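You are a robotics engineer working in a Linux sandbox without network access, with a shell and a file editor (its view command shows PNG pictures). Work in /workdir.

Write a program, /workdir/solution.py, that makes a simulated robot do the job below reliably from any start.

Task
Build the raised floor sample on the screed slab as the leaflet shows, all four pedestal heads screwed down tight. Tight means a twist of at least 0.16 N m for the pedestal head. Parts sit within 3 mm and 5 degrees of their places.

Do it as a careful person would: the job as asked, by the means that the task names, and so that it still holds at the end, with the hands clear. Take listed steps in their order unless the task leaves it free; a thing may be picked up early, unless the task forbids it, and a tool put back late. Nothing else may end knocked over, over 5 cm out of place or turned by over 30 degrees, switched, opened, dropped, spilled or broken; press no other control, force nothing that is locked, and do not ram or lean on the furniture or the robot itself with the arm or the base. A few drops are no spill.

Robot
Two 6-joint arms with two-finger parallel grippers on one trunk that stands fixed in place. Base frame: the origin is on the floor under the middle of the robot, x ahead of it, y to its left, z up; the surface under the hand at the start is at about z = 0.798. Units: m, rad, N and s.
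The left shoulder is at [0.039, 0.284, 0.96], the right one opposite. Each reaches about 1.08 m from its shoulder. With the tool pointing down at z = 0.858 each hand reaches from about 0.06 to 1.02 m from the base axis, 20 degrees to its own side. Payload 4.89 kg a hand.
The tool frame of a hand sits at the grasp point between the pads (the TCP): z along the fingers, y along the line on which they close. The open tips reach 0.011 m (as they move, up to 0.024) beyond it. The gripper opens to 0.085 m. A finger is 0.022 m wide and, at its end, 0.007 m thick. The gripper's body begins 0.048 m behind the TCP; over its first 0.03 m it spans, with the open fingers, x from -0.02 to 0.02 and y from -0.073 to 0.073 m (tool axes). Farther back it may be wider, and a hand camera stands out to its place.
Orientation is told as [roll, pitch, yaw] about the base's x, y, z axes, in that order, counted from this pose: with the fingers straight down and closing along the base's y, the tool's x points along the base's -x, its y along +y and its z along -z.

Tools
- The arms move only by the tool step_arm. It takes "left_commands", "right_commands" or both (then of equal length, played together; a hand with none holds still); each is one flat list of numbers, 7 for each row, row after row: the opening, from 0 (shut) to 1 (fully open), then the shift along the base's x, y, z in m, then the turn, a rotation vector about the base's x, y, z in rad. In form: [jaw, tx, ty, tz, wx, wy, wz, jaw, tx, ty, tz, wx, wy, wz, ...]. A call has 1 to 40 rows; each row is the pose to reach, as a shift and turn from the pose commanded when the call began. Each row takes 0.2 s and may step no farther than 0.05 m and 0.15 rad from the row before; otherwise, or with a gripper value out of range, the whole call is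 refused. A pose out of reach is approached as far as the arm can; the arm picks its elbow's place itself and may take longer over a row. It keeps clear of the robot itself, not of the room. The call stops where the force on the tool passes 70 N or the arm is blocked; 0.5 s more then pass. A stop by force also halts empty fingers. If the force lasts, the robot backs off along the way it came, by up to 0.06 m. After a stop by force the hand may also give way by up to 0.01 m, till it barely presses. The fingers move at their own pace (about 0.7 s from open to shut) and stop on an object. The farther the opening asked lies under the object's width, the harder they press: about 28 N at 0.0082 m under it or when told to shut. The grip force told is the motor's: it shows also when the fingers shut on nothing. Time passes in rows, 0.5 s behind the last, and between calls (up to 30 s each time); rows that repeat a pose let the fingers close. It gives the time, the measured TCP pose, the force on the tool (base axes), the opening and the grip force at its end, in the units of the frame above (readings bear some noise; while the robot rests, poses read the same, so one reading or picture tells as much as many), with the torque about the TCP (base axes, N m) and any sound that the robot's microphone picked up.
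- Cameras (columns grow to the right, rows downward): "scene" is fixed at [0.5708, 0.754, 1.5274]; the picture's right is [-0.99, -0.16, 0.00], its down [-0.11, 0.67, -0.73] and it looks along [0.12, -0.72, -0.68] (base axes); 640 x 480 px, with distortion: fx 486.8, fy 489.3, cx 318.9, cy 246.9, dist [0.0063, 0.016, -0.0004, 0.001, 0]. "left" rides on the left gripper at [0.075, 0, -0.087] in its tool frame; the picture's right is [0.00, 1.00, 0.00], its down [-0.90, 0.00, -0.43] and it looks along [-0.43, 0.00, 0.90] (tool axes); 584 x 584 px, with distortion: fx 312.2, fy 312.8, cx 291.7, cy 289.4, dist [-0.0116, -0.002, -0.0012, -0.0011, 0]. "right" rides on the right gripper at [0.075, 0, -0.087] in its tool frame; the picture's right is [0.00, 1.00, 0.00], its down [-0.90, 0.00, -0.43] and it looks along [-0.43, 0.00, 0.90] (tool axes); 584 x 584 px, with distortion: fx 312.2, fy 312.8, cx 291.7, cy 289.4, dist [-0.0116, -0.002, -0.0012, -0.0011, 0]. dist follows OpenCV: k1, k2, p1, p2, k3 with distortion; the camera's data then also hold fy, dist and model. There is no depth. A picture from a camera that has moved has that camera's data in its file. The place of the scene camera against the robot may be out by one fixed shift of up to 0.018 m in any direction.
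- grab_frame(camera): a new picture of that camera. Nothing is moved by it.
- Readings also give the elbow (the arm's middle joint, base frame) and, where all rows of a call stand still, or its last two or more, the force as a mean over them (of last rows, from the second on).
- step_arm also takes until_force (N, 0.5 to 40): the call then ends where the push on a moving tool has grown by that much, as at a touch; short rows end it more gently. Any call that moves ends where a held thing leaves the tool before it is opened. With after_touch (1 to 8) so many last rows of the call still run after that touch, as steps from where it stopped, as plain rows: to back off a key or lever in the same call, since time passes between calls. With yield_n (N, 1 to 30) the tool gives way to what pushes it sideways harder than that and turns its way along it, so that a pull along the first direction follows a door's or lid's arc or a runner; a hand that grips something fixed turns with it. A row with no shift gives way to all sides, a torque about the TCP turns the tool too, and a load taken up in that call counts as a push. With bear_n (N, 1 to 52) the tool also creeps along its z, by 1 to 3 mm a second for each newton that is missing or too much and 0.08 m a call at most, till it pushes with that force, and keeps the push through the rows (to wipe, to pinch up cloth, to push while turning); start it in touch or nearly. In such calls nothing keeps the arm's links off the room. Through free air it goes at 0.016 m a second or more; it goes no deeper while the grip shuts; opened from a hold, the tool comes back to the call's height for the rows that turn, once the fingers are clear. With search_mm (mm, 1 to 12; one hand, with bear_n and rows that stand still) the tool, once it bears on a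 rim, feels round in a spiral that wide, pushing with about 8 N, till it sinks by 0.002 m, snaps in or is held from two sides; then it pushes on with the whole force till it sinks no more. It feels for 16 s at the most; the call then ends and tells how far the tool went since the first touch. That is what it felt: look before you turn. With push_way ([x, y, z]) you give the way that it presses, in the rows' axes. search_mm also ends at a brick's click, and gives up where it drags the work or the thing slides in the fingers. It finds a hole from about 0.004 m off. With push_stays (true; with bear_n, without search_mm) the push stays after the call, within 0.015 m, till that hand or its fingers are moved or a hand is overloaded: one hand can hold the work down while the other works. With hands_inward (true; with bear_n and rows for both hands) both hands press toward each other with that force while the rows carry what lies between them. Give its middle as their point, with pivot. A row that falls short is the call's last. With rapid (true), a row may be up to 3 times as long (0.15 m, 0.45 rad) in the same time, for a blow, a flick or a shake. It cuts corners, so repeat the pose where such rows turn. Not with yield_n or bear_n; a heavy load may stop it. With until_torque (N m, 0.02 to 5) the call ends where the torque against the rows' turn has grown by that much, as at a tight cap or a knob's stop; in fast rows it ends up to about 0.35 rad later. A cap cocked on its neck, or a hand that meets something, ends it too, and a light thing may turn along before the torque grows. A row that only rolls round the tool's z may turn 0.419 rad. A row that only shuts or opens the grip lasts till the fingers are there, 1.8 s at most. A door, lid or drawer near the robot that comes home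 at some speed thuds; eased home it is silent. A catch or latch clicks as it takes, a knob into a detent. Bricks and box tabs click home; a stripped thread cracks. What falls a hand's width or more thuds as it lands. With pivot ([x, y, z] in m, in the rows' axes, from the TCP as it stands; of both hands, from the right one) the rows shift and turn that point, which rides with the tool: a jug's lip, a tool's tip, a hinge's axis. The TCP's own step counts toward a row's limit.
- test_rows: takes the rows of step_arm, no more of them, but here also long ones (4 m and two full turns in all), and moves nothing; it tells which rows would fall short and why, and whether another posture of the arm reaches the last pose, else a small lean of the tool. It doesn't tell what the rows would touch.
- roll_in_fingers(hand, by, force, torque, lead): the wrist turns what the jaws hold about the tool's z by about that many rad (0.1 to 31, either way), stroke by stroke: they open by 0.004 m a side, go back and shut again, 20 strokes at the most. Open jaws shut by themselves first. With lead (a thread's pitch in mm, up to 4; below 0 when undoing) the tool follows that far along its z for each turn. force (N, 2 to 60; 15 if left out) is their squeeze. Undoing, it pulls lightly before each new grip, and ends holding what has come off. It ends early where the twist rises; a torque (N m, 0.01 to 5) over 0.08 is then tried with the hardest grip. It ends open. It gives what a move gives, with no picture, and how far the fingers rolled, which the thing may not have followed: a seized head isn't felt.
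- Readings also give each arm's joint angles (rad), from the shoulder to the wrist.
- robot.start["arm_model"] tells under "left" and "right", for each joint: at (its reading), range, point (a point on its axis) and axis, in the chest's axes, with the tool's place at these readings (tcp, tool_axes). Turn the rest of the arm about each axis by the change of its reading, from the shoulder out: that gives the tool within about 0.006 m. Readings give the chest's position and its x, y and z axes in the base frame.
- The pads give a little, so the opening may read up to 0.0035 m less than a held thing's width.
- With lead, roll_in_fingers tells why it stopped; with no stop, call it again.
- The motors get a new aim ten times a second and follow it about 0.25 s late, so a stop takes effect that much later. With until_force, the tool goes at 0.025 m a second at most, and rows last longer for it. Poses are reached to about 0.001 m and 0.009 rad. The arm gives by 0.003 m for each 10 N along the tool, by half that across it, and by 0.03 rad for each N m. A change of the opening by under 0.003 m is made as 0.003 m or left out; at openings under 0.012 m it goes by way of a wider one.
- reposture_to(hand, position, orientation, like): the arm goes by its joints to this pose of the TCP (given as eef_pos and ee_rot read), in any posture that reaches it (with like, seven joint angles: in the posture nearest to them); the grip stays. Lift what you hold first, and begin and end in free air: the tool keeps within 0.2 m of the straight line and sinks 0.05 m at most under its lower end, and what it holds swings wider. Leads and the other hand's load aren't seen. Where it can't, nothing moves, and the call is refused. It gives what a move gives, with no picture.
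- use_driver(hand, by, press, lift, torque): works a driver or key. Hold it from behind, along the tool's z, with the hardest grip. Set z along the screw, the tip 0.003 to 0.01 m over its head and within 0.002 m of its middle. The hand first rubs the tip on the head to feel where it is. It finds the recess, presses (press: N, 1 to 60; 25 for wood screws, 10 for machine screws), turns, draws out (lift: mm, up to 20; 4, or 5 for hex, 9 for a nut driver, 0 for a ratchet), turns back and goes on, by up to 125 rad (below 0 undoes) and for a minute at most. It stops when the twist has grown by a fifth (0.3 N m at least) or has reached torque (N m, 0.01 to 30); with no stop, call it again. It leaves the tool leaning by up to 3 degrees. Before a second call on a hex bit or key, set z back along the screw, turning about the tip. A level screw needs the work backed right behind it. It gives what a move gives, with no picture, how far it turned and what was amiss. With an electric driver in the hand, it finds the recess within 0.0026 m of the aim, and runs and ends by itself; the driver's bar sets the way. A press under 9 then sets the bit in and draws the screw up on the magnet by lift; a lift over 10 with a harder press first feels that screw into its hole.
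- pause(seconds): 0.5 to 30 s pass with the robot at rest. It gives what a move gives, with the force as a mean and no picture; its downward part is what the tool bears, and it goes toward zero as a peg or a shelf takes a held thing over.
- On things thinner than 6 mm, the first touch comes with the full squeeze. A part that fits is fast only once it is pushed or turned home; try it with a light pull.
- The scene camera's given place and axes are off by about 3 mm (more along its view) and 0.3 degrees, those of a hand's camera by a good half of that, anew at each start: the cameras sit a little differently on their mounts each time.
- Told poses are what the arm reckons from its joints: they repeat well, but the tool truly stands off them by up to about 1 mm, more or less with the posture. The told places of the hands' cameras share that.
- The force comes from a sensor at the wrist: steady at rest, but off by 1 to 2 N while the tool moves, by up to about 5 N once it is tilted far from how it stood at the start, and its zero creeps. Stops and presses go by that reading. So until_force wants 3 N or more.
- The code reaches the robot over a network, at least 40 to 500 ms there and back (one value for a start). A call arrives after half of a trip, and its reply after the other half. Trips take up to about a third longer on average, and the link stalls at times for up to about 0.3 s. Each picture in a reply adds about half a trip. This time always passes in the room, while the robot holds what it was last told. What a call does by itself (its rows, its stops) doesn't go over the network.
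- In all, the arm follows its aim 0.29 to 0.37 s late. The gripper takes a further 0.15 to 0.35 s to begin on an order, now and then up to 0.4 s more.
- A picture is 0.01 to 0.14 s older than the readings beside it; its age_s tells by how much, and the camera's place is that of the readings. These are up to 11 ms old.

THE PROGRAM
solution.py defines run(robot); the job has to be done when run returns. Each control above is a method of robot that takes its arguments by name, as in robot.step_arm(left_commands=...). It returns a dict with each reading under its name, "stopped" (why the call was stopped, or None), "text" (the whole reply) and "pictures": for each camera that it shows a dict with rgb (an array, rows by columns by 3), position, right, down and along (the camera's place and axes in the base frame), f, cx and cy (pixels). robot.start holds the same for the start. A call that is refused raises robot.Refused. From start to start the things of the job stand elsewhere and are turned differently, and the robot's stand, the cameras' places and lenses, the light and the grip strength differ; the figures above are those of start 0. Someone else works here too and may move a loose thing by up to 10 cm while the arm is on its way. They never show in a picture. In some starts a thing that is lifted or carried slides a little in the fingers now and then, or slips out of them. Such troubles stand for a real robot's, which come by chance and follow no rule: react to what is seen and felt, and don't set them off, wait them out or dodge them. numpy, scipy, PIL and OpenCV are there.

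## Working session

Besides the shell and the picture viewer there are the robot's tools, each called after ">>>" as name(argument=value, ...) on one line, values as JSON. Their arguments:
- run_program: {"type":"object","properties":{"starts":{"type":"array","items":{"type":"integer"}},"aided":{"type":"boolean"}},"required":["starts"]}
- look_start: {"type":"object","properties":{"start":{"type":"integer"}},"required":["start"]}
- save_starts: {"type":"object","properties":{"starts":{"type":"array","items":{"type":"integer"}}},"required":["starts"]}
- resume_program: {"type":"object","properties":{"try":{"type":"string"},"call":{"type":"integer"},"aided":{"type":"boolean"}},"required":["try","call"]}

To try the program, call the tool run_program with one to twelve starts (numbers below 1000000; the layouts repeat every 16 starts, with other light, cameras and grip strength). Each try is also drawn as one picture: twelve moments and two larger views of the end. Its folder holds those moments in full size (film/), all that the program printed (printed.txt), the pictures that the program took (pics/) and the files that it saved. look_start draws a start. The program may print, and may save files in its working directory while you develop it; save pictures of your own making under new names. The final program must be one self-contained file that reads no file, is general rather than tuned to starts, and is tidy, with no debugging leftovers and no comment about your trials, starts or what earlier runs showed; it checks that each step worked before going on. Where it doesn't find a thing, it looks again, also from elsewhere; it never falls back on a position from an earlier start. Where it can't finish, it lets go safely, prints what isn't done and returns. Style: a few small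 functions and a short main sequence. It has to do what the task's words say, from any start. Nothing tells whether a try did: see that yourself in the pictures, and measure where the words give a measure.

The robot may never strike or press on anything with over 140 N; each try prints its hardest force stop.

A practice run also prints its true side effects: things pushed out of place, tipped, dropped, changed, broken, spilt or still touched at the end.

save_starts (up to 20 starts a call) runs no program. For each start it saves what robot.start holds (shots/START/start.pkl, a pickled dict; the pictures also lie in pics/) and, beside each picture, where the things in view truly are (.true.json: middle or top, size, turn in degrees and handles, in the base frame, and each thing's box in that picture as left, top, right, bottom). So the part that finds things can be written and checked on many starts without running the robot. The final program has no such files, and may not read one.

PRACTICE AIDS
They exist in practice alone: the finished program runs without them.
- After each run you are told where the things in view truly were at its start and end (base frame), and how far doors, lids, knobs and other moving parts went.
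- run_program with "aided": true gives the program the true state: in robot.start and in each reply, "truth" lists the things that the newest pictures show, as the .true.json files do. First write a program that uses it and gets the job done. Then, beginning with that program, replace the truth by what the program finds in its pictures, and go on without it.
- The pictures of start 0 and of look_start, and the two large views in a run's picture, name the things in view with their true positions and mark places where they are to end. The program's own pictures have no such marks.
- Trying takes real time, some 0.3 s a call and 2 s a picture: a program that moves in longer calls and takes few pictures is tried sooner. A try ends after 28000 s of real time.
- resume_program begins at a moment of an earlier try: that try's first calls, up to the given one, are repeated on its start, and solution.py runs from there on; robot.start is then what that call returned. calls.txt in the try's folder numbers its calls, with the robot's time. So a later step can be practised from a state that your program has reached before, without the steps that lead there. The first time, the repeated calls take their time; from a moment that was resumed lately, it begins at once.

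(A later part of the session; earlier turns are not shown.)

>>> run_program(starts=[32,36,47], aided=true)

```text
start 32: the program ran to its end; ended at 1359 s after 543 calls; force stops 0; side effects: none; picture: runs/008_start32/film.png
truly, at the start (base frame, m): rubber pad middle [0.812, -0.313, 0.813], turned 10.0 degrees; rubber pad middle [0.741, -0.29, 0.813], turned -57.0 degrees; rubber pad middle [0.966, -0.219, 0.813], turned -73.0 degrees; rubber pad middle [0.924, -0.118, 0.813], turned 140.0 degrees; pegged batten middle [0.698, -0.109, 0.826], turned 86.0 degrees; pegged batten middle [0.752, -0.162, 0.826], turned -90.0 degrees; drilled floorboard middle [0.588, 0.306, 0.812], turned 102.0 degrees; drilled floorboard middle [0.749, 0.296, 0.814], turned -109.0 degrees; drilled floorboard middle [0.931, 0.069, 0.814], turned -85.0 degrees; drilled floorboard middle [0.844, 0.302, 0.814], turned -90.0 degrees; drilled floorboard middle [0.913, 0.302, 0.814], turned -91.0 degrees; pedestal head middle [0.618, -0.259, 0.829], turned 41.0 degrees; pedestal head middle [0.752, -0.222, 0.829], turned 168.0 degrees; pedestal head middle [0.824, -0.235, 0.829], turned 28.0 degrees; pedestal head middle [0.901, -0.307, 0.829], turned -20.0 degrees; screed slab middle [0.752, 0.05, 0.832], turned -90.0 degrees
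truly, at the end (base frame, m): rubber pad middle [0.812, -0.313, 0.813], turned 10.0 degrees; rubber pad middle [0.966, -0.219, 0.813], turned -73.0 degrees; rubber pad middle [0.924, -0.118, 0.813], turned 140.0 degrees; pegged batten middle [0.698, -0.109, 0.826], turned 86.0 degrees; pegged batten middle [0.752, -0.162, 0.826], turned -90.0 degrees; drilled floorboard middle [0.749, 0.296, 0.814], turned -109.0 degrees; drilled floorboard middle [0.931, 0.069, 0.814], turned -85.0 degrees; drilled floorboard middle [0.844, 0.302, 0.814], turned -90.0 degrees; drilled floorboard middle [0.913, 0.302, 0.814], turned -91.0 degrees; pedestal head middle [0.815, 0.125, 0.872], turned 126.0 degrees; pedestal head middle [0.689, -0.026, 0.872], turned -69.0 degrees; pedestal head middle [0.689, 0.124, 0.872], turned -34.0 degrees; pedestal head middle [0.815, -0.025, 0.872], turned -64.0 degrees
Stopped, since the pad won't go on. Not fitted: {'pad': 4, 'batten': 2, 'board': 5}

start 36: the program ran to its end; ended at 896 s after 353 calls; force stops 0; side effects: none; picture: runs/008_start36/film.png
truly, at the start (base frame, m): rubber pad middle [0.744, -0.351, 0.804], turned -86.0 degrees; rubber pad middle [0.848, -0.298, 0.813], turned 36.0 degrees; rubber pad middle [0.535, -0.348, 0.809], turned -25.0 degrees; rubber pad middle [0.78, -0.274, 0.813], turned -8.0 degrees; pegged batten middle [0.841, 0.021, 0.826], turned 171.0 degrees; pegged batten middle [0.652, -0.162, 0.826], turned -90.0 degrees; drilled floorboard middle [0.488, 0.0, 0.812], turned -77.0 degrees; drilled floorboard middle [0.606, 0.302, 0.814], turned -90.0 degrees; drilled floorboard middle [0.675, 0.302, 0.814], turned -90.0 degrees; drilled floorboard middle [0.744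, 0.302, 0.814], turned -90.0 degrees; drilled floorboard middle [0.853, 0.391, 0.814], turned -123.0 degrees; pedestal head middle [0.501, -0.196, 0.829], turned 3.0 degrees; pedestal head middle [0.807, -0.184, 0.829], turned -58.0 degrees; pedestal head middle [0.702, -0.226, 0.834], turned -90.0 degrees; pedestal head middle [0.643, -0.317, 0.829], turned 140.0 degrees; screed slab middle [0.652, 0.05, 0.832], turned -90.0 degrees
truly, at the end (base frame, m): rubber pad middle [0.535, -0.349, 0.808], turned -25.0 degrees; pegged batten middle [0.841, 0.021, 0.826], turned 171.0 degrees; pegged batten middle [0.652, -0.162, 0.826], turned -90.0 degrees; drilled floorboard middle [0.488, 0.0, 0.812], turned -77.0 degrees; drilled floorboard middle [0.606, 0.302, 0.814], turned -90.0 degrees; drilled floorboard middle [0.675, 0.302, 0.814], turned -90.0 degrees; drilled floorboard middle [0.744, 0.302, 0.814], turned -90.0 degrees; drilled floorboard middle [0.853, 0.391, 0.814], turned -123.0 degrees; pedestal head middle [0.514, -0.289, 0.829], turned 98.0 degrees; pedestal head middle [0.588, 0.124, 0.872], turned -93.0 degrees; pedestal head middle [0.714, 0.125, 0.872], turned -88.0 degrees
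trying again: the fingers missed the head
trying again: the fingers missed the head
trying again: the fingers missed the head
trying again: the fingers missed the head
trying again: the fingers missed the head
trying again: the fingers missed the head
trying again: the fingers missed the head
trying again: the fingers missed the head
trying again: the fingers missed the head
trying again: the fingers missed the head
trying again: the fingers missed the head
trying again: the fingers missed the head
Stopped, since the head won't go on. Not fitted: {'head': 1, 'pad': 4, 'batten': 2, 'board': 5}

start 47: the program ran to its end; ended at 927 s after 276 calls; force stops 0; side effects: none; picture: runs/008_start47/film.png
truly, at the start (base frame, m): rubber pad middle [0.801, -0.288, 0.813], turned -11.0 degrees; rubber pad middle [0.871, -0.269, 0.813], turned -119.0 degrees; rubber pad middle [0.738, -0.318, 0.813], turned -121.0 degrees; rubber pad middle [0.879, -0.06, 0.813], turned 76.0 degrees; pegged batten middle [0.652, -0.105, 0.826], turned 94.0 degrees; pegged batten middle [0.702, -0.162, 0.826], turned -90.0 degrees; drilled floorboard middle [0.587, 0.302, 0.814], turned -90.0 degrees; drilled floorboard middle [0.656, 0.302, 0.814], turned -90.0 degrees; drilled floorboard middle [0.725, 0.302, 0.814], turned -90.0 degrees; drilled floorboard middle [0.794, 0.302, 0.814], turned -90.0 degrees; drilled floorboard middle [0.863, 0.302, 0.814], turned -91.0 degrees; pedestal head middle [0.881, -0.366, 0.815], turned -93.0 degrees; pedestal head middle [0.677, -0.226, 0.834], turned -90.0 degrees; pedestal head middle [0.752, -0.226, 0.834], turned -90.0 degrees; pedestal head middle [0.863, -0.152, 0.829], turned -142.0 degrees; screed slab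 middle [0.702, 0.05, 0.832], turned -90.0 degrees
truly, at the end (base frame, m): rubber pad middle [0.801, -0.288, 0.813], turned -11.0 degrees; rubber pad middle [0.881, -0.276, 0.813], turned -115.0 degrees; rubber pad middle [0.738, -0.318, 0.813], turned -121.0 degrees; rubber pad middle [0.879, -0.06, 0.813], turned 76.0 degrees; pegged batten middle [0.652, -0.105, 0.826], turned 94.0 degrees; pegged batten middle [0.702, -0.162, 0.826], turned -90.0 degrees; drilled floorboard middle [0.587, 0.302, 0.814], turned -90.0 degrees; drilled floorboard middle [0.656, 0.302, 0.814], turned -90.0 degrees; drilled floorboard middle [0.725, 0.302, 0.814], turned -90.0 degrees; drilled floorboard middle [0.794, 0.302, 0.814], turned -90.0 degrees; drilled floorboard middle [0.863, 0.302, 0.814], turned -91.0 degrees; pedestal head middle [0.639, -0.025, 0.872], turned 62.0 degrees; pedestal head middle [0.765, -0.026, 0.872], turned -84.0 degrees; pedestal head middle [0.765, 0.124, 0.872], turned -81.0 degrees; pedestal head middle [0.639, 0.125, 0.872], turned 30.0 degrees
trying again: the fingers missed the head
trying again: the head isn't on its seat
trying again: the fingers missed the head
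trying again: the fingers missed the head
trying again: the fingers missed the head
trying again: the fingers missed the head
trying again: the fingers missed the head
trying again: the fingers missed the head
trying again: the fingers missed the head
trying again: the fingers missed the head
trying again: the fingers missed the head
Stopped, since the head won't go on. Not fitted: {'head': 1, 'pad': 4, 'batten': 2, 'board': 5}
```

```bash
cd /workdir && cut -c1-260 runs/008_start32/log.txt | head -150
```

```text
[49 t94] survey slab [751.9, 50.7, 807.0] {'batten': 2, 'board': 5, 'pad': 4, 'head': 4} (35.2s)
[49 t94] choose head left cost 1.8 at [617.9, -258.0, 828.2] tilt 89 lean 44 slant -0.00 open 0.060 hold [-8.5, 0.0, 28.0]  (1.1s)
[51 t127] look {'batten': 2, 'board': 5, 'pad': 4, 'head': 4} lost 0 sharp ['pad', 'head', 'head'] (3.2s)
[51 t127] choose head left cost 1.1 at [617.8, -258.8, 828.0] tilt 89 lean 44 slant 0.00 open 0.060 hold [-8.5, 0.0, 28.0]  err [-0.2, 0.2, -1.0] tilt 89/90 (1.1s)
[53 t137]    step_arm left {'until_force': 5} [616.6, -260.6, 836.9] F [0.7, -0.9, 0.4] w 0.0604 None []
[54 t140] grasp w 0.044 off [-0.3, -0.9, 0.5] (0.0s)
[56 t141] find_held 0.47 in tool [-2.3, -0.5, 5.7] axis [-0.74 -0.   -0.67] w 0.044 err [-0.5, -0.6, 1.7] tilt 92/90 (0.0s)
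[58 t148] find_held 0.62 in tool [-3.0, -0.3, 7.1] axis [-0.72 -0.01 -0.69] w 0.044 err [-1.4, 1.5, -0.7] tilt 2/2 (0.0s)
[58 t148] measure_work True 0.61 [751.2, 51.1, 807.0] yaw -0.06 (0.0s)
[60 t151]    step_arm left {'until_force': 5} [810.8, 132.9, 883.6] F [-2.1, -0.8, 1.1] w 0.044 stopped in row 5 (left hand): the force on the tool changed by as much as was asked; the c []
[61 t151] find_held 0.61 in tool [-3.5, -0.3, 7.7] axis [-0.73 -0.01 -0.69] w 0.044 err [-0.7, 0.9, -0.1] tilt 0/0 (0.0s)
[61 t151] measure_work True 0.63 [751.2, 51.1, 807.4] yaw 0.04 (0.0s)
[61 t151] misfit head [0.1, 0.0] (0.0s)
[63 t155] seat done (0.4s)
[65 t158] measure_work True 0.63 [751.8, 50.3, 807.0] yaw 0.03 err [-0.2, 0.3, -0.0] tilt 0/0 (0.0s)
[65 t158] misfit head [2.0, 2.2] (0.0s)
[65 t158] sits True err [-0.2, 0.9, 1.6] tilt 3/0 (0.1s)
[67 t163]    step_arm left {'until_force': 5} [815.5, 125.2, 885.8] F [0.1, -0.1, -0.8] w 0.06 None []
[68 t166] grasp w 0.0423 off [0.8, -0.1, 0.4] (0.0s)
[69 t168]    step_arm left {'bear_n': 6} [815.5, 125.2, 885.9] F [-1.5, 0.4, 7.4] w 0.0423 None []
[70 t235]    roll_in_fingers left {'hand': 'left', 'by': 25, 'torque': 0.25, 'lead': 3.0} [815.0, 125.4, 878.5] F [-0.5, 0.6, -0.8] w 0.0624 None ['fingers rolled: 17.802', 'strokes: 7']
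[71 t260]    roll_in_fingers left {'hand': 'left', 'by': 25, 'torque': 0.25, 'lead': 3.0} [815.6, 125.8, 879.0] F [-0.7, 0.0, -0.4] w 0.0632 the twist at the wrist rose to the torque asked for ['fingers rolled: 0.681', 'strokes: 2']
[72 t262] tighten done (0.3s)
[73 t262] measure_work True 0.65 [751.9, 50.6, 807.2] yaw 0.06 err [-0.1, 0.6, 0.2] tilt 0/0 (0.0s)
[73 t262] misfit head [1.5, 1.0] (0.0s)
[73 t262] sits True err [-0.4, 0.5, 0.7] tilt 2/0 (0.1s)
[73 t262] install ======== head {'head': 3, 'pad': 4, 'batten': 2, 'board': 5} (6.3s)
[73 t262] choose head right cost 2.1 at [900.9, -306.5, 828.0] tilt 90 lean 38 slant 0.00 open 0.060 hold [9.6, 0.0, 26.9]  (0.8s)
[76 t273] look {'batten': 2, 'board': 5, 'pad': 4, 'head': 3} lost 0 sharp ['head'] (0.3s)
[76 t273] choose head right cost 1.0 at [900.9, -308.8, 827.9] tilt 91 lean 38 slant 0.00 open 0.060 hold [9.6, 0.0, 26.9]  err [0.9, 0.2, -1.1] tilt 91/90 (0.8s)
[78 t279]    step_arm right {'until_force': 5} [900.7, -308.8, 837.5] F [0.8, -0.7, 0.9] w 0.0604 None []
[79 t282] grasp w 0.0432 off [0.2, -0.1, 0.1] (0.0s)
[81 t283] find_held 0.58 in tool [7.3, 0.5, 5.1] axis [ 0.78  0.01 -0.63] w 0.0432 err [-2.4, 1.2, 0.8] tilt 89/90 (0.0s)
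[83 t289] find_held 0.55 in tool [5.3, 0.5, 7.8] axis [ 0.79  0.01 -0.62] w 0.0432 err [0.3, 0.3, -1.7] tilt 1/1 (0.0s)
[83 t289] measure_work True 0.65 [751.9, 50.7, 807.8] yaw 0.10 (0.0s)
[85 t292]    step_arm right {'until_force': 5} [819.3, -32.4, 881.1] F [1.8, 0.4, 1.3] w 0.0432 stopped in row 5 (right hand): the force on the tool changed by as much as was asked; the  []
[86 t292] find_held 0.52 in tool [5.0, 0.5, 8.3] axis [ 0.79  0.01 -0.62] w 0.0432 err [-0.7, 0.4, -2.0] tilt 0/0 (0.0s)
[86 t292] measure_work True 0.68 [751.5, 50.2, 807.8] yaw 0.06 (0.0s)
[86 t292] misfit head [0.3, 2.3] (0.0s)
[88 t296] seat done (0.4s)
[91 t307] measure_work True 0.71 [751.8, 50.8, 807.9] yaw 0.02 err [-0.2, 0.8, 0.9] tilt 0/0 (0.0s)
[91 t307] misfit head [0.6, 0.4] (0.0s)
[91 t307] sits True err [-0.7, 0.9, 0.8] tilt 0/0 (0.1s)
[93 t312]    step_arm left {'until_force': 5} [814.8, -24.2, 886.4] F [-0.1, -0.4, -0.1] w 0.0604 None []
[94 t315] grasp w 0.0435 off [-0.0, -0.5, 0.3] (0.0s)
[95 t317]    step_arm left {'bear_n': 6} [814.8, -24.7, 886.8] F [-2.0, -2.1, 6.5] w 0.0435 None []
[96 t386]    roll_in_fingers left {'hand': 'left', 'by': 25, 'torque': 0.25, 'lead': 3.0} [814.9, -25.0, 879.6] F [0.0, 0.2, -0.8] w 0.0639 None ['fingers rolled: 18.675', 'strokes: 7']
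[97 t409]    roll_in_fingers left {'hand': 'left', 'by': 25, 'torque': 0.25, 'lead': 3.0} [814.6, -24.9, 879.9] F [-0.2, -0.6, -1.2] w 0.0639 the twist at the wrist rose to the torque asked for ['fingers rolled: 0.0', 'strokes: 2']
[98 t410] tighten done (0.4s)
[99 t410] measure_work True 0.69 [751.8, 50.6, 807.9] yaw -0.02 err [-0.2, 0.6, 0.9] tilt 0/0 (0.0s)
[99 t410] misfit head [1.7, 1.4] (0.0s)
[99 t410] sits True err [-0.9, 0.4, 1.8] tilt 2/0 (0.1s)
[99 t410] install ======== head {'head': 2, 'pad': 4, 'batten': 2, 'board': 5} (2.9s)
[99 t410] choose head right cost 2.1 at [825.8, -234.5, 828.0] tilt 90 lean 37 slant 0.00 open 0.060 hold [9.6, 0.0, 26.9]  (0.7s)
[102 t422] look {'batten': 2, 'board': 5, 'pad': 4, 'head': 1} lost 1 sharp ['pad', 'head'] (0.5s)
[104 t426] look {'batten': 2, 'board': 5, 'pad': 4, 'head': 2} lost 0 sharp [] (3.8s)
[104 t426] choose head right cost 1.8 at [823.1, -231.4, 828.1] tilt 89 lean 29 slant 0.00 open 0.060 hold [10.5, 0.0, 25.5]  (0.7s)
[106 t433] look {'batten': 2, 'board': 5, 'pad': 4, 'head': 2} lost 0 sharp ['pad', 'head'] (0.6s)
[106 t433] choose head right cost 1.1 at [823.5, -231.2, 828.1] tilt 90 lean 30 slant -0.00 open 0.060 hold [10.5, 0.0, 25.5]  err [0.5, 0.8, -0.9] tilt 90/90 (0.7s)
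[108 t440]    step_arm right {'until_force': 5} [824.3, -231.3, 839.2] F [0.7, 0.1, 1.5] w 0.0604 None []
[109 t442] grasp w 0.0435 off [-0.2, -0.4, 0.6] (0.0s)
[111 t444] find_held 0.62 in tool [7.1, 0.5, 6.9] axis [ 0.87  0.   -0.5 ] w 0.0435 err [-1.3, 0.0, 1.1] tilt 90/90 (0.0s)
[113 t450] find_held 0.65 in tool [5.7, 0.5, 9.0] axis [ 0.87  0.   -0.49] w 0.0435 err [-0.9, 1.3, -1.9] tilt 0/0 (0.0s)
[113 t450] measure_work True 0.75 [751.7, 50.6, 807.9] yaw -0.02 err [-0.3, 0.6, 0.9] tilt 0/0 (0.0s)
[115 t454]    step_arm right {'until_force': 5} [695.5, 117.6, 880.1] F [2.6, 0.1, 1.8] w 0.0435 stopped in row 5 (right hand): the force on the tool changed by as much as was asked; the  []
[116 t454] find_held 0.66 in tool [5.4, 0.4, 9.7] axis [ 0.87  0.   -0.5 ] w 0.0435 err [-1.1, 1.3, -2.1] tilt 0/0 (0.0s)
[116 t454] measure_work True 0.90 [751.6, 49.9, 807.9] yaw -0.01 err [-0.4, 0.9, 0.9] tilt 0/0 (0.0s)
[116 t454] misfit head [0.9, 2.5] (0.0s)
[118 t458] seat done (0.4s)
[121 t467] measure_work True 0.67 [752.0, 50.0, 807.1] yaw 0.13 err [-0.0, 1.0, 0.1] tilt 0/0 (0.0s)
[121 t467] misfit head [0.7, 0.1] (0.0s)
[121 t467] sits True err [-0.6, 0.8, -0.3] tilt 1/0 (0.1s)
[123 t473]    step_arm left {'until_force': 5} [688.8, 125.1, 885.7] F [0.1, 0.4, -0.2] w 0.06 None []
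[124 t475] grasp w 0.0432 off [0.0, -0.1, 0.4] (0.0s)
[125 t477]    step_arm left {'bear_n': 6} [688.8, 124.8, 886.1] F [-2.4, -2.0, 5.4] w 0.0432 None []
[126 t547]    roll_in_fingers left {'hand': 'left', 'by': 25, 'torque': 0.25, 'lead': 3.0} [688.7, 124.9, 877.8] F [-0.5, -0.5, -1.3] w 0.0636 None ['fingers rolled: 18.675', 'strokes: 7']
[127 t569]    roll_in_fingers left {'hand': 'left', 'by': 25, 'torque': 0.25, 'lead': 3.0} [688.7, 124.7, 878.7] F [-0.1, 0.1, -1.0] w 0.0639 the twist at the wrist rose to the torque asked for ['fingers rolled: 0.0', 'strokes: 2']
[128 t570] tighten done (0.4s)
[129 t570] measure_work True 0.63 [752.2, 50.1, 807.4] yaw 0.12 err [0.2, 1.1, 0.4] tilt 0/0 (0.0s)
[129 t570] misfit head [1.7, 1.4] (0.0s)
[129 t570] sits True err [-0.9, 0.9, 1.2] tilt 2/0 (0.1s)
[129 t570] install ======== head {'head': 1, 'pad': 4, 'batten': 2, 'board': 5} (8.4s)
[129 t570] choose head right cost 2.4 at [745.1, -250.8, 828.0] tilt 89 lean 32 slant -0.26 open 0.060 hold [-10.5, 0.0, 25.5]  (0.5s)
[132 t580] look {'batten': 2, 'board': 5, 'pad': 4, 'head': 1} lost 0 sharp ['batten', 'head'] (1.7s)
[132 t580] choose head right cost 1.4 at [744.4, -250.6, 827.8] tilt 90 lean 34 slant -0.26 open 0.060 hold [-10.5, 0.0, 25.5]  err [-0.6, 0.4, -1.2] tilt 90/90 (0.4s)
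[134 t588]    step_arm right {'until_force': 5} [744.4, -248.1, 837.5] F [1.4, -1.5, 0.0] w 0.0597 None []
[135 t590] grasp w 0.0435 off [0.6, -0.2, -0.0] (0.0s)
[137 t591] find_held 0.70 in tool [-4.9, 0.6, 8.2] axis [-0.86 -0.   -0.51] w 0.0435 err [-1.2, 1.0, -0.1] tilt 90/90 (0.0s)
[139 t597] find_held 0.49 in tool [-5.3, 0.5, 8.5] axis [-0.86  0.   -0.51] w 0.0435 err [-0.4, 0.7, -0.1] tilt 1/0 (0.0s)
[139 t597] measure_work True 0.62 [751.6, 50.1, 807.6] yaw 0.16 err [-0.4, 1.1, 0.6] tilt 0/0 (0.1s)
[141 t601]    step_arm right {'until_force': 5} [679.9, -27.8, 879.8] F [2.3, 0.9, 4.3] w 0.0435 None []
[142 t601] find_held 0.54 in tool [-4.9, 0.6, 8.0] axis [-0.85  0.   -0.52] w 0.0435 err [-1.0, 0.9, -0.2] tilt 1/0 (0.0s)
[142 t601] measure_work True 0.55 [751.2, 50.2, 807.8] yaw 0.15 err [-0.8, 1.2, 0.8] tilt 0/0 (0.1s)
[142 t601] misfit head [0.1, 0.6] (0.0s)
[144 t604] seat done (0.4s)
[147 t614] measure_work True 0.71 [751.9, 50.1, 807.5] yaw 0.04 err [-0.1, 1.1, 0.5] tilt 0/0 (0.1s)
[147 t614] misfit head [0.5, 0.0] (0.0s)
[147 t614] sits True err [-0.3, 1.0, 0.1] tilt 1/0 (0.1s)
[149 t620]    step_arm left {'until_force': 5} [688.4, -25.0, 886.5] F [-0.1, 0.1, -1.0] w 0.0597 None []
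[150 t622] grasp w 0.0432 off [-0.5, -0.5, 0.7] (0.0s)
[151 t624]    step_arm left {'bear_n': 6} [688.4, -25.5, 886.8] F [-1.4, 0.4, 5.7] w 0.0432 None []
[152 t703]    roll_in_fingers left {'hand': 'left', 'by': 25, 'torque': 0.25, 'lead': 3.0} [689.3, -25.2, 880.0] F [0.3, 0.4, -1.0] w 0.0639 the twist at the wrist rose to the torque asked for ['fingers rolled: 17.89', 'strokes: 8']
[153 t704] tighten done (0.4s)
[154 t704] measure_work True 0.76 [752.3, 49.9, 806.8] yaw 0.03 err [0.3, 0.9, -0.2] tilt 0/0 (0.0s)
[154 t704] misfit head [2.0, 2.3] (0.0s)
[154 t704] sits True err [0.4, 1.2, 1.6] tilt 4/0 (0.1s)
[154 t704] install ======== head {'head': 0, 'pad': 4, 'batten': 2, 'board': 5} (3.7s)
[154 t704] choose pad right cost 1.7 at [811.2, -312.7, 812.8] tilt 0 lean 15 slant -0.00 open 0.054 hold [-4.7, 0.0, 26.5]  (0.6s)
[157 t714] look {'batten': 2, 'board': 5, 'pad': 4} lost 0 sharp ['pad', 'pad'] (0.3s)
[157 t714] choose pad right cost 0.5 at [740.2, -289.6, 812.8] tilt 0 lean 15 slant -0.00 open 0.054 hold [-4.7, 0.0, 26.5]  err [-0.8, 0.4, -0.2] tilt 0/0 (0.3s)
[159 t720]    step_arm right {'until_force': 5} [735.6, -289.8, 833.5] F [0.3, -0.4, 1.1] w 0.0547 None []
[160 t723] grasp w 0.0343 off [-0.0, -0.4, 0.7] (0.0s)
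[162 t724] find_held 0.83 in tool [-2.0, 0.5, 25.5] axis [-0.24 -0.01 -0.97] w 0.0343 err [3.2, 1.1, -2.9] tilt 1/0 (0.0s)
[164 t730] find_held 0.74 in tool [-2.3, 0.5, 25.8] axis [-0.23 -0.01 -0.97] w 0.0343 err [2.9, 0.6, -3.7] tilt 0/1 (0.0s)
[164 t730] measure_work True 0.68 [751.1, 50.0, 807.4] yaw 0.00 err [-0.9, 1.0, 0.4] tilt 0/0 (0.1s)
[166 t733]    step_arm right {'until_force': 5} [805.6, 124.7, 926.2] F [0.3, 0.3, 2.0] w 0.0343 stopped in row 5 (right hand): the force on the tool changed by as much as was asked; the  []
[167 t736]    step_arm right {'bear_n': 8, 'push_way': [0, 0, -1]} [805.6, 124.8, 926.1] F [-0.8, -0.5, 7.5] w 0.0343 None []
[168 t736] find_held 0.78 in tool [-2.1, 0.5, 25.6] axis [-0.24 -0.01 -0.97] w 0.0343 err [2.8, 1.1, -2.8] tilt 0/1 (0.0s)
[168 t736] measure_work True 0.69 [750.8, 50.2, 807.9] yaw 0.04 err [-1.2, 1.2, 0.9] tilt 0/0 (0.1s)
[168 t736] misfit pad [0.2, 24.3] (0.0s)
[171 t740] find_held 0.71 in tool [-2.3, 0.6, 25.6] axis [-0.23 -0.02 -0.97] w 0.0343 err [3.2, 1.1, -3.4] tilt 1/1 (0.0s)
[171 t740] measure_work True 0.68 [750.9, 50.0, 807.6] yaw 0.06 err [-1.1, 1.0, 0.6] tilt 0/0 (0.1s)
[173 t743]    step_arm right {'until_force': 5} [806.3, 125.5, 926.5] F [0.3, -0.2, 2.8] w 0.0343 stopped in row 6 (right hand): the force on the tool changed by as much as was asked; the  []
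[174 t746]    step_arm right {'bear_n': 8, 'push_way': [0, 0, -1]} [806.4, 125.5, 926.4] F [0.0, -1.1, 7.8] w 0.0343 None []
[175 t746] find_held 0.78 in tool [-2.1, 0.5, 25.5] axis [-0.24 -0.01 -0.97] w 0.0343 err [3.3, 0.6, -2.8] tilt 0/1 (0.0s)
[175 t746] measure_work True 0.68 [750.9, 50.0, 807.8] yaw 0.06 err [-1.1, 1.0, 0.8] tilt 0/0 (0.0s)
[175 t746] misfit pad [0.6, 24.4] (0.0s)
[178 t750] find_held 0.71 in tool [-2.2, 0.5, 25.6] axis [-0.23 -0.01 -0.97] w 0.0343 err [2.4, 0.8, -3.0] tilt 1/1 (0.0s)
[178 t750] measure_work True 0.69 [750.8, 49.9, 807.8] yaw 0.05 err [-1.2, 0.9, 0.8] tilt 0/0 (0.1s)
[180 t753]    step_arm right {'until_force': 5} [805.2, 124.9, 926.5] F [0.2, 0.0, 2.0] w 0.0343 stopped in row 5 (right hand): the force on the tool changed by as much as was asked; the  []
[181 t756]    step_arm right {'bear_n': 8, 'push_way': [0, 0, -1]} [805.4, 124.9, 926.4] F [-0.9, -0.9, 7.6] w 0.0343 None []
[182 t756] find_held 0.78 in tool [-2.1, 0.5, 25.6] axis [-0.24 -0.01 -0.97] w 0.0343 err [2.7, 0.9, -3.0] tilt 0/1 (0.0s)
[182 t756] measure_work True 0.69 [750.8, 49.9, 807.7] yaw 0.02 err [-1.2, 0.9, 0.7] tilt 0/0 (0.0s)
[182 t756] misfit pad [0.1, 24.2] (0.0s)
[183 t758] seat NOT AS HELD (1.0s)
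[185 t761] find_held 0.75 in tool [-1.9, 0.5, 25.2] axis [-0.24 -0.01 -0.97] w 0.0343 err [2.5, 0.1, -2.9] tilt 0/1 (0.0s)
[186 t765]    step_arm right {'until_force': 4} [512.2, -80.7, 824.8] F [0.5, 0.0, 2.3] w 0.0343 stopped in row 15 (right hand): the force on the tool changed by as much as was asked; the []
[189 t768] look {'batten': 2, 'board': 5, 'pad': 4} lost 0 sharp ['pad'] (0.2s)
[189 t768] set_aside done (0.4s)
[189 t768] choose pad right cost 0.5 at [516.5, -80.4, 803.8] tilt 0 lean 15 slant 0.00 open 0.054 hold [-4.7, 0.0, 26.5]  err [-0.5, 0.6, -0.2] tilt 0/0 (0.3s)
[191 t775]    step_arm right {'until_force': 5} [511.5, -80.2, 824.3] F [0.2, 0.3, 1.4] w 0.0544 None []
[192 t777] grasp w 0.0343 off [-0.2, 0.4, 0.4] (0.0s)
[194 t778] find_held 0.79 in tool [-1.9, 0.4, 24.4] axis [-0.25  0.01 -0.97] w 0.0343 err [2.7, 1.2, -2.5] tilt 1/0 (0.0s)
[196 t783] find_held 0.70 in tool [-2.5, 0.5, 25.2] axis [-0.24  0.01 -0.97] w 0.0343 err [2.6, 0.7, -2.8] tilt 0/1 (0.0s)
[196 t783] measure_work True 0.68 [750.8, 50.0, 807.8] yaw 0.04 err [-1.2, 1.0, 0.8] tilt 0/0 (0.1s)
[198 t786]    step_arm right {'until_force': 5} [805.0, 124.4, 925.8] F [0.5, -0.5, 2.7] w 0.0343 stopped in row 6 (right hand): the force on the tool changed by as much as was asked; the  []
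[199 t789]    step_arm right {'bear_n': 8, 'push_way': [0, 0, -1]} [805.1, 124.5, 925.7] F [-0.6, -1.1, 7.3] w 0.0343 None []
[200 t789] find_held 0.79 in tool [-2.5, 0.5, 25.2] axis [-0.25  0.01 -0.97] w 0.0343 err [3.6, 1.0, -2.9] tilt 0/1 (0.0s)
[200 t789] measure_work True 0.69 [750.9, 50.0, 807.8] yaw 0.04 err [-1.1, 1.0, 0.8] tilt 0/0 (0.1s)
[200 t789] misfit pad [0.3, 24.3] (0.0s)
```

View /workdir/runs/008_start32/film.png

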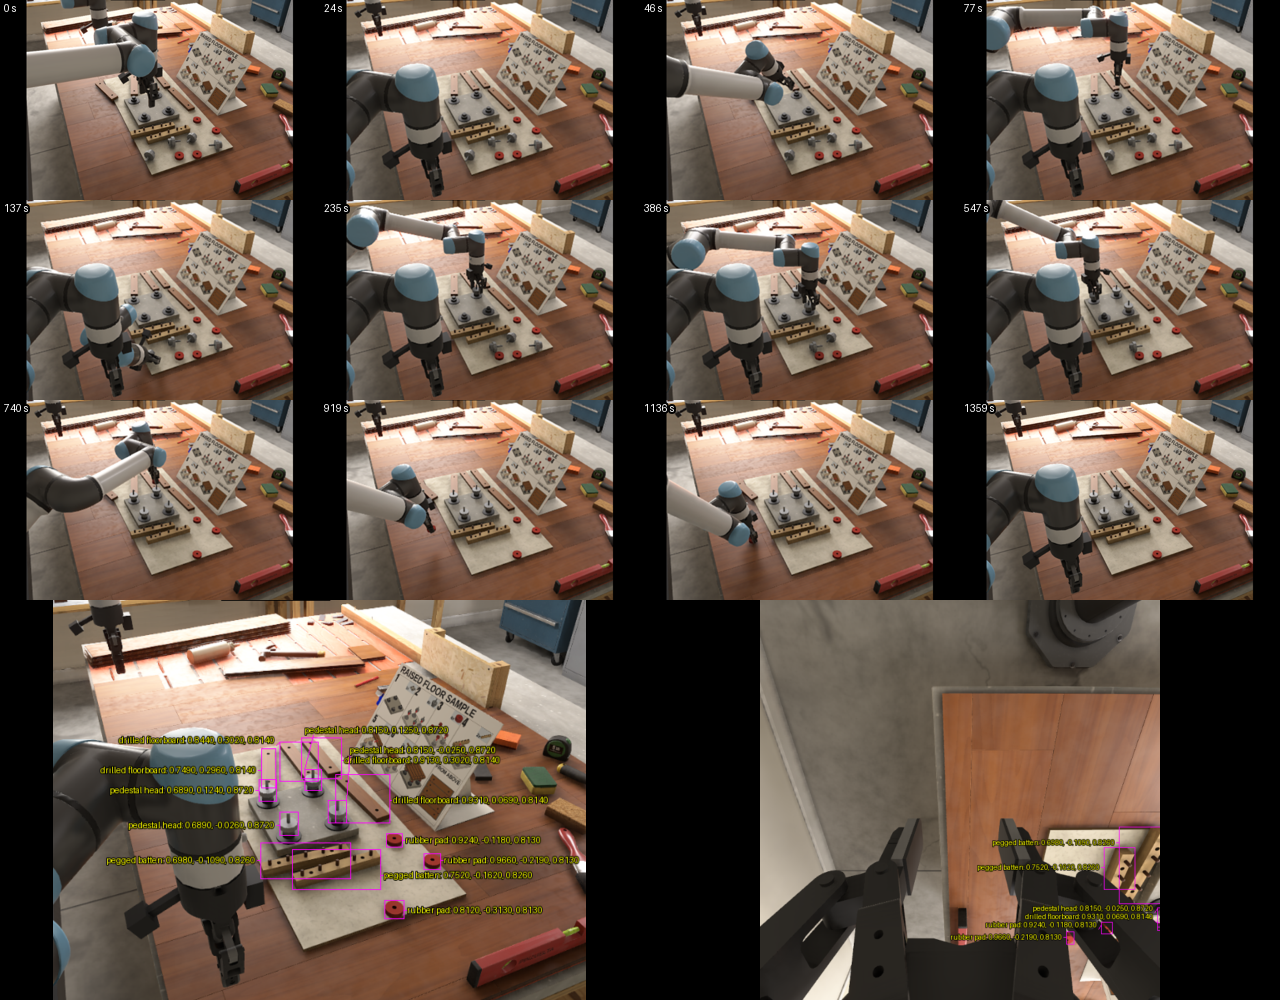

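```bash
cd /workdir && ls runs/008_start32/ runs/008_start32/pics | head -80; sed -n 160,175p runs/008_start32/calls.txt | cut -c1-200; cat dev/load.py dev/mont.py
```

```text
runs/008_start32/:
calls.txt
film
film.png
log.txt
pics
printed.txt
solution.py

runs/008_start32/pics:
000_left.json
000_left.png
000_right.json
000_right.png
000_scene.json
000_scene.png
004_left.json
004_left.png
006_left.json
006_left.png
009_left.json
009_left.png
011_left.json
011_left.png
014_left.json
014_left.png
016_left.json
016_left.png
020_right.json
020_right.png
023_right.json
023_right.png
025_right.json
025_right.png
028_right.json
028_right.png
030_right.json
030_right.png
033_right.json
033_right.png
035_right.json
035_right.png
038_right.json
038_right.png
041_right.json
041_right.png
043_right.json
043_right.png
047_right.json
047_right.png
051_left.json
051_left.png
054_left.json
054_left.png
056_left.json
056_left.png
059_left.json
059_left.png
063_left.json
063_left.png
066_left.json
066_left.png
072_left.json
072_left.png
075_left.json
075_left.png
078_left.json
078_left.png
083_left.json
083_left.png
094_left.json
094_left.png
097_right.json
097_right.png
103_right.json
103_right.png
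105_right.json
105_right.png
109_right.json
109_right.png
160 723.0 s step_arm
161 724.5 s step_arm
162 724.9 s grab_frame
163 729.7 s step_arm
164 729.9 s grab_frame
165 731.5 s step_arm
166 733.3 s step_arm
167 735.8 s step_arm
168 736.0 s grab_frame
169 737.7 s step_arm
170 739.5 s step_arm
171 739.7 s grab_frame
172 741.3 s step_arm
173 743.2 s step_arm
174 745.7 s step_arm
175 746.0 s grab_frame
import sys,glob,pickle,json,time,re
sys.path.insert(0,'/workdir/dev')
from mont import mont
for f in sorted(glob.glob('/workdir/src/*.py')): exec(compile(open(f).read(),f,'exec'))
class FakeArm:
    def __init__(s,side): s.side=side; s.mount=np.eye(4)
def load(run):
    d=pickle.load(open(run+'/data.pkl','rb')); arms={s:FakeArm(s) for s in('left','right')}; vs=[]
    for x in d:
        a=arms[x['side']];a.pose=x['tool'];a.lens=inv(a.pose)@camera_pose(x['pic']);a.width=x['width'];v=View(x['pic'],a);v.tag=x['tag'];vs.append(v)
    n=int(run.split('start')[1]);tr=json.load(open(f'/workdir/shots/{n%16}/pics/000_scene.true.json'))['things']
    return vs,list(arms.values()),tr
def draw(v,things,scale=1,col=(0,255,0)):
    im=cv2.resize(np.clip(v.image,0,255).astype(np.uint8)[...,::-1],None,fx=scale,fy=scale,interpolation=cv2.INTER_CUBIC)
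    for t in things:
        P=t.shape.points if t.kind=='hand' else v.outline(t,things)[0]
        if len(P):
            for p in v.project(place(t.pose,P)):
                if abs(p).max()<2000: cv2.circle(im,(int((p[0]+.5)*scale),int((p[1]+.5)*scale)),1,col if t.kind!='hand' else (255,255,0),-1)
    return im
RUNS=sorted(glob.glob('/workdir/runs/00[67]_*'),key=lambda r:int(r.split('start')[1])%16)
import sys, cv2, numpy as np
def mont(files, out, cols=3, scale=1.0, rot=False):
    ims=[cv2.imread(f) if isinstance(f,str) else f for f in files]
    if rot: ims=[i[::-1,::-1] for i in ims]
    ims=[cv2.resize(i,None,fx=scale,fy=scale,interpolation=cv2.INTER_CUBIC if scale>1 else cv2.INTER_AREA) for i in ims]
    h=max(i.shape[0] for i in ims); w=max(i.shape[1] for i in ims)
    W=np.zeros((h*((len(ims)+cols-1)//cols),w*cols,3),np.uint8)
    for k,i in enumerate(ims): W[(k//cols)*h:(k//cols)*h+i.shape[0],(k%cols)*w:(k%cols)*w+i.shape[1]]=i
    cv2.imwrite(out,W)
if __name__=='__main__':
    mont(sys.argv[5:],sys.argv[1],int(sys.argv[2]),float(sys.argv[3]),int(sys.argv[4]))
```

```bash
cd /workdir && grep -v "step_arm\|measure_work\|misfit" runs/008_start36/log.txt | cut -c1-230 | head -90
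```

```text
[49 t94] survey slab [651.7, 50.7, 807.0] {'batten': 2, 'board': 5, 'pad': 4, 'head': 4} (32.1s)
[49 t94] choose head right cost 0.9 at [701.4, -225.1, 833.5] tilt 0 lean 0 slant -0.00 open 0.060 hold [0.0, 0.0, 31.6]  (1.0s)
[52 t132] look {'batten': 2, 'board': 5, 'pad': 4, 'head': 4} lost 0 sharp ['pad', 'head', 'head'] (1.6s)
[52 t132] choose head right cost 0.0 at [701.5, -224.5, 833.6] tilt 0 lean 0 slant 0.01 open 0.060 hold [0.0, 0.0, 31.6]  err [-0.5, 1.5, -0.4] tilt 0/0 (1.2s)
[55 t143] grasp w 0.0435 off [0.1, 0.1, 0.2] (0.0s)
[57 t144] find_held 0.46 in tool [0.0, 0.8, 5.7] axis [ 0.    0.02 -1.  ] w 0.0435 err [-0.3, 1.7, -1.5] tilt 0/0 (0.0s)
[59 t149] find_held 0.53 in tool [0.1, 0.9, 5.5] axis [ 0.    0.02 -1.  ] w 0.0435 err [-0.4, 1.5, -1.2] tilt 0/0 (0.0s)
[62 t153] find_held 0.57 in tool [0.1, 0.9, 5.6] axis [ 0.    0.02 -1.  ] w 0.0435 err [-0.8, 1.5, -0.9] tilt 0/0 (0.0s)
[64 t156] seat done (0.3s)
[67 t167] sits True err [-1.0, 0.6, 0.8] tilt 0/0 (0.1s)
[70 t176] grasp w 0.0435 off [0.3, -0.3, 0.3] (0.0s)
[72 t246]    roll_in_fingers left {'hand': 'left', 'by': 25, 'torque': 0.25, 'lead': 3.0} [715.7, 124.0, 878.6] F [-0.3, 0.2, -0.7] w 0.064 None ['fingers rolled: 18.5', 'strokes: 7']
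[73 t270]    roll_in_fingers left {'hand': 'left', 'by': 25, 'torque': 0.25, 'lead': 3.0} [715.2, 124.9, 879.3] F [0.2, 0.1, 0.1] w 0.0644 the twist at the wrist rose to the torque asked for ['fingers rolled: 0.0', 'strokes: 2']
[74 t271] tighten done (0.4s)
[75 t271] sits True err [-1.2, 0.5, 1.6] tilt 0/0 (0.1s)
[75 t271] install ======== head {'head': 3, 'pad': 4, 'batten': 2, 'board': 5} (4.8s)
[75 t271] choose head right cost 1.4 at [642.4, -315.6, 828.3] tilt 90 lean 45 slant -0.00 open 0.060 hold [-8.5, 0.0, 28.0]  err [1.4, 3.4, -0.7] tilt 90/90 (1.0s)
[79 t288] grasp w 0.0435 off [0.4, 0.9, 0.4] (0.1s)
[81 t290] find_held 0.65 in tool [-4.2, 0.6, 6.1] axis [-0.71 -0.01 -0.7 ] w 0.0435 err [-0.3, 0.7, 0.3] tilt 90/90 (0.0s)
[83 t296] find_held 0.58 in tool [-4.3, 0.7, 6.1] axis [-0.71 -0.01 -0.7 ] w 0.0435 err [-1.8, 1.2, -0.6] tilt 0/0 (0.0s)
[86 t299] find_held 0.68 in tool [-4.3, 0.8, 6.4] axis [-0.76 -0.   -0.65] w 0.0433 err [-1.7, 1.7, -0.9] tilt 4/4 (0.0s)
[88 t303] seat done (0.3s)
[91 t314] sits True err [0.1, 0.6, 0.5] tilt 1/0 (0.1s)
[94 t322] grasp w 0.0435 off [0.2, -0.5, 0.7] (0.0s)
[96 t403]    roll_in_fingers left {'hand': 'left', 'by': 25, 'torque': 0.25, 'lead': 3.0} [716.3, -24.7, 878.8] F [-0.3, 0.2, -0.4] w 0.064 the twist at the wrist rose to the torque asked for ['fingers rolled: 17.872', 'strokes: 8
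[97 t405] tighten done (0.4s)
[98 t405] sits True err [0.8, 1.3, 2.0] tilt 4/0 (0.1s)
[98 t405] install ======== head {'head': 2, 'pad': 4, 'batten': 2, 'board': 5} (1.9s)
[98 t405] choose head left cost 1.9 at [806.7, -183.2, 828.4] tilt 89 lean 29 slant 0.00 open 0.060 hold [10.5, 0.0, 25.5]  (0.7s)
[100 t409] look {'batten': 2, 'board': 5, 'pad': 4, 'head': 2} lost 0 sharp ['head'] (0.7s)
[100 t409] choose head left cost 1.0 at [805.7, -185.4, 828.3] tilt 90 lean 30 slant 0.00 open 0.060 hold [10.5, 0.0, 25.5]  err [0.7, -0.4, -0.7] tilt 90/90 (0.6s)
[103 t419] grasp w 0.0433 off [0.3, 0.2, 0.1] (0.0s)
[105 t420] find_held 0.67 in tool [4.7, 0.4, 9.4] axis [ 0.87 -0.01 -0.5 ] w 0.0433 err [1.4, -0.9, -0.6] tilt 90/90 (0.0s)
[107 t427] find_held 0.61 in tool [5.0, 0.3, 9.4] axis [ 0.86 -0.01 -0.51] w 0.0433 err [-0.1, 1.2, -1.9] tilt 1/1 (0.0s)
[110 t431] find_held 0.61 in tool [5.1, 0.2, 9.1] axis [ 0.86 -0.02 -0.51] w 0.0435 err [0.0, 0.0, -1.8] tilt 0/0 (0.0s)
[112 t434] seat done (0.4s)
[115 t445] sits True err [-1.5, 0.9, 2.5] tilt 4/0 (0.1s)
[118 t453] grasp w 0.0435 off [-0.1, -0.5, 0.3] (0.0s)
[120 t525]    roll_in_fingers right {'hand': 'right', 'by': 25, 'torque': 0.25, 'lead': 3.0} [587.4, 123.2, 879.0] F [0.8, 0.1, 0.3] w 0.064 None ['fingers rolled: 17.802', 'strokes: 7']
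[121 t550]    roll_in_fingers right {'hand': 'right', 'by': 25, 'torque': 0.25, 'lead': 3.0} [587.6, 123.7, 879.1] F [-0.2, 0.6, 0.6] w 0.064 the twist at the wrist rose to the torque asked for ['fingers rolled: 0.663', 'strokes: 
[122 t552] tighten done (0.5s)
[123 t552] sits True err [-0.8, 0.3, 1.7] tilt 3/0 (0.1s)
[123 t552] install ======== head {'head': 1, 'pad': 4, 'batten': 2, 'board': 5} (3.1s)
[123 t552] choose head right cost 1.7 at [500.8, -195.6, 828.3] tilt 89 lean 44 slant -0.00 open 0.060 hold [8.5, 0.0, 28.0]  (0.4s)
[125 t556] look {'batten': 2, 'board': 5, 'pad': 4, 'head': 1} lost 0 sharp [] (0.3s)
[125 t556] choose head right cost 1.5 at [500.8, -195.6, 828.3] tilt 89 lean 44 slant -0.00 open 0.060 hold [8.5, 0.0, 28.0]  (0.4s)
[127 t559] look {'batten': 2, 'board': 5, 'pad': 4, 'head': 1} lost 0 sharp [] (0.3s)
[127 t559] choose head right cost 1.5 at [500.8, -195.6, 828.3] tilt 89 lean 44 slant -0.00 open 0.060 hold [8.5, 0.0, 28.0]  (0.4s)
[129 t561] look {'batten': 2, 'board': 5, 'pad': 4, 'head': 1} lost 0 sharp [] (0.3s)
[129 t561] choose head right cost 1.5 at [500.8, -195.6, 828.3] tilt 89 lean 44 slant -0.00 open 0.060 hold [8.5, 0.0, 28.0]  (0.4s)
[131 t564] look {'batten': 2, 'board': 5, 'pad': 4, 'head': 1} lost 0 sharp [] (0.3s)
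[131 t564] choose head right cost 1.5 at [500.8, -195.6, 828.3] tilt 89 lean 44 slant -0.00 open 0.060 hold [8.5, 0.0, 28.0]  (0.4s)
[133 t566] look {'batten': 2, 'board': 5, 'pad': 4, 'head': 1} lost 0 sharp [] (0.3s)
[133 t566] choose head right cost 1.5 at [500.8, -195.6, 828.3] tilt 89 lean 44 slant -0.00 open 0.060 hold [8.5, 0.0, 28.0]  (0.4s)
[135 t568] look {'batten': 2, 'board': 5, 'pad': 4, 'head': 1} lost 0 sharp [] (0.3s)
[135 t568] choose head right cost 1.5 at [500.8, -195.6, 828.3] tilt 89 lean 44 slant -0.00 open 0.060 hold [8.5, 0.0, 28.0]  (0.4s)
[137 t571] look {'batten': 2, 'board': 5, 'pad': 4, 'head': 1} lost 0 sharp [] (0.3s)
[141 t581] SNAG in grasp the fingers missed the head
[142 t583] choose head right cost 1.5 at [500.8, -195.6, 828.3] tilt 89 lean 44 slant -0.00 open 0.060 hold [8.5, 0.0, 28.0]  (0.3s)
[144 t584] look {'batten': 2, 'board': 5, 'pad': 4, 'head': 1} lost 0 sharp [] (0.3s)
[144 t584] choose head right cost 1.5 at [500.8, -195.6, 828.3] tilt 89 lean 44 slant -0.00 open 0.060 hold [8.5, 0.0, 28.0]  (0.3s)
[146 t587] look {'batten': 2, 'board': 5, 'pad': 4, 'head': 1} lost 0 sharp [] (0.3s)
[146 t587] choose head right cost 1.5 at [500.8, -195.6, 828.3] tilt 89 lean 44 slant -0.00 open 0.060 hold [8.5, 0.0, 28.0]  (0.4s)
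[148 t589] look {'batten': 2, 'board': 5, 'pad': 4, 'head': 1} lost 0 sharp [] (0.3s)
[148 t589] choose head right cost 1.5 at [500.8, -195.6, 828.3] tilt 89 lean 44 slant -0.00 open 0.060 hold [8.5, 0.0, 28.0]  (0.4s)
[150 t592] look {'batten': 2, 'board': 5, 'pad': 4, 'head': 1} lost 0 sharp [] (0.3s)
[150 t592] choose head right cost 1.5 at [500.8, -195.6, 828.3] tilt 89 lean 44 slant -0.00 open 0.060 hold [8.5, 0.0, 28.0]  (0.4s)
[152 t594] look {'batten': 2, 'board': 5, 'pad': 4, 'head': 1} lost 0 sharp [] (0.3s)
[152 t594] choose head right cost 1.5 at [500.8, -195.6, 828.3] tilt 89 lean 44 slant -0.00 open 0.060 hold [8.5, 0.0, 28.0]  (0.3s)
[154 t597] look {'batten': 2, 'board': 5, 'pad': 4, 'head': 1} lost 0 sharp [] (0.3s)
[154 t597] choose head right cost 1.5 at [500.8, -195.6, 828.3] tilt 89 lean 44 slant -0.00 open 0.060 hold [8.5, 0.0, 28.0]  (0.3s)
[156 t599] look {'batten': 2, 'board': 5, 'pad': 4, 'head': 1} lost 0 sharp [] (0.3s)
[160 t610] SNAG in grasp the fingers missed the head
[161 t611] choose head right cost 1.5 at [500.8, -195.6, 828.3] tilt 89 lean 44 slant -0.00 open 0.060 hold [8.5, 0.0, 28.0]  (0.4s)
[163 t613] look {'batten': 2, 'board': 5, 'pad': 4, 'head': 1} lost 0 sharp [] (0.3s)
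[163 t613] choose head right cost 1.5 at [500.8, -195.6, 828.3] tilt 89 lean 44 slant -0.00 open 0.060 hold [8.5, 0.0, 28.0]  (0.4s)
[165 t615] look {'batten': 2, 'board': 5, 'pad': 4, 'head': 1} lost 0 sharp [] (0.3s)
[165 t615] choose head right cost 1.5 at [500.8, -195.6, 828.3] tilt 89 lean 44 slant -0.00 open 0.060 hold [8.5, 0.0, 28.0]  (0.3s)
[167 t618] look {'batten': 2, 'board': 5, 'pad': 4, 'head': 1} lost 0 sharp [] (0.3s)
[167 t618] choose head right cost 1.5 at [500.8, -195.6, 828.3] tilt 89 lean 44 slant -0.00 open 0.060 hold [8.5, 0.0, 28.0]  (0.3s)
[169 t620] look {'batten': 2, 'board': 5, 'pad': 4, 'head': 1} lost 0 sharp [] (0.3s)
[169 t620] choose head right cost 1.5 at [500.8, -195.6, 828.3] tilt 89 lean 44 slant -0.00 open 0.060 hold [8.5, 0.0, 28.0]  (0.4s)
[171 t623] look {'batten': 2, 'board': 5, 'pad': 4, 'head': 1} lost 0 sharp [] (0.3s)
[171 t623] choose head right cost 1.5 at [500.8, -195.6, 828.3] tilt 89 lean 44 slant -0.00 open 0.060 hold [8.5, 0.0, 28.0]  (0.3s)
[173 t625] look {'batten': 2, 'board': 5, 'pad': 4, 'head': 1} lost 0 sharp [] (0.3s)
[173 t625] choose head right cost 1.5 at [500.8, -195.6, 828.3] tilt 89 lean 44 slant -0.00 open 0.060 hold [8.5, 0.0, 28.0]  (0.4s)
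[175 t628] look {'batten': 2, 'board': 5, 'pad': 4, 'head': 1} lost 0 sharp [] (0.3s)
[179 t638] SNAG in grasp the fingers missed the head
[180 t639] choose head right cost 1.5 at [500.8, -195.6, 828.3] tilt 89 lean 44 slant -0.00 open 0.060 hold [8.5, 0.0, 28.0]  (0.3s)
[182 t641] look {'batten': 2, 'board': 5, 'pad': 4, 'head': 1} lost 0 sharp [] (0.3s)
```

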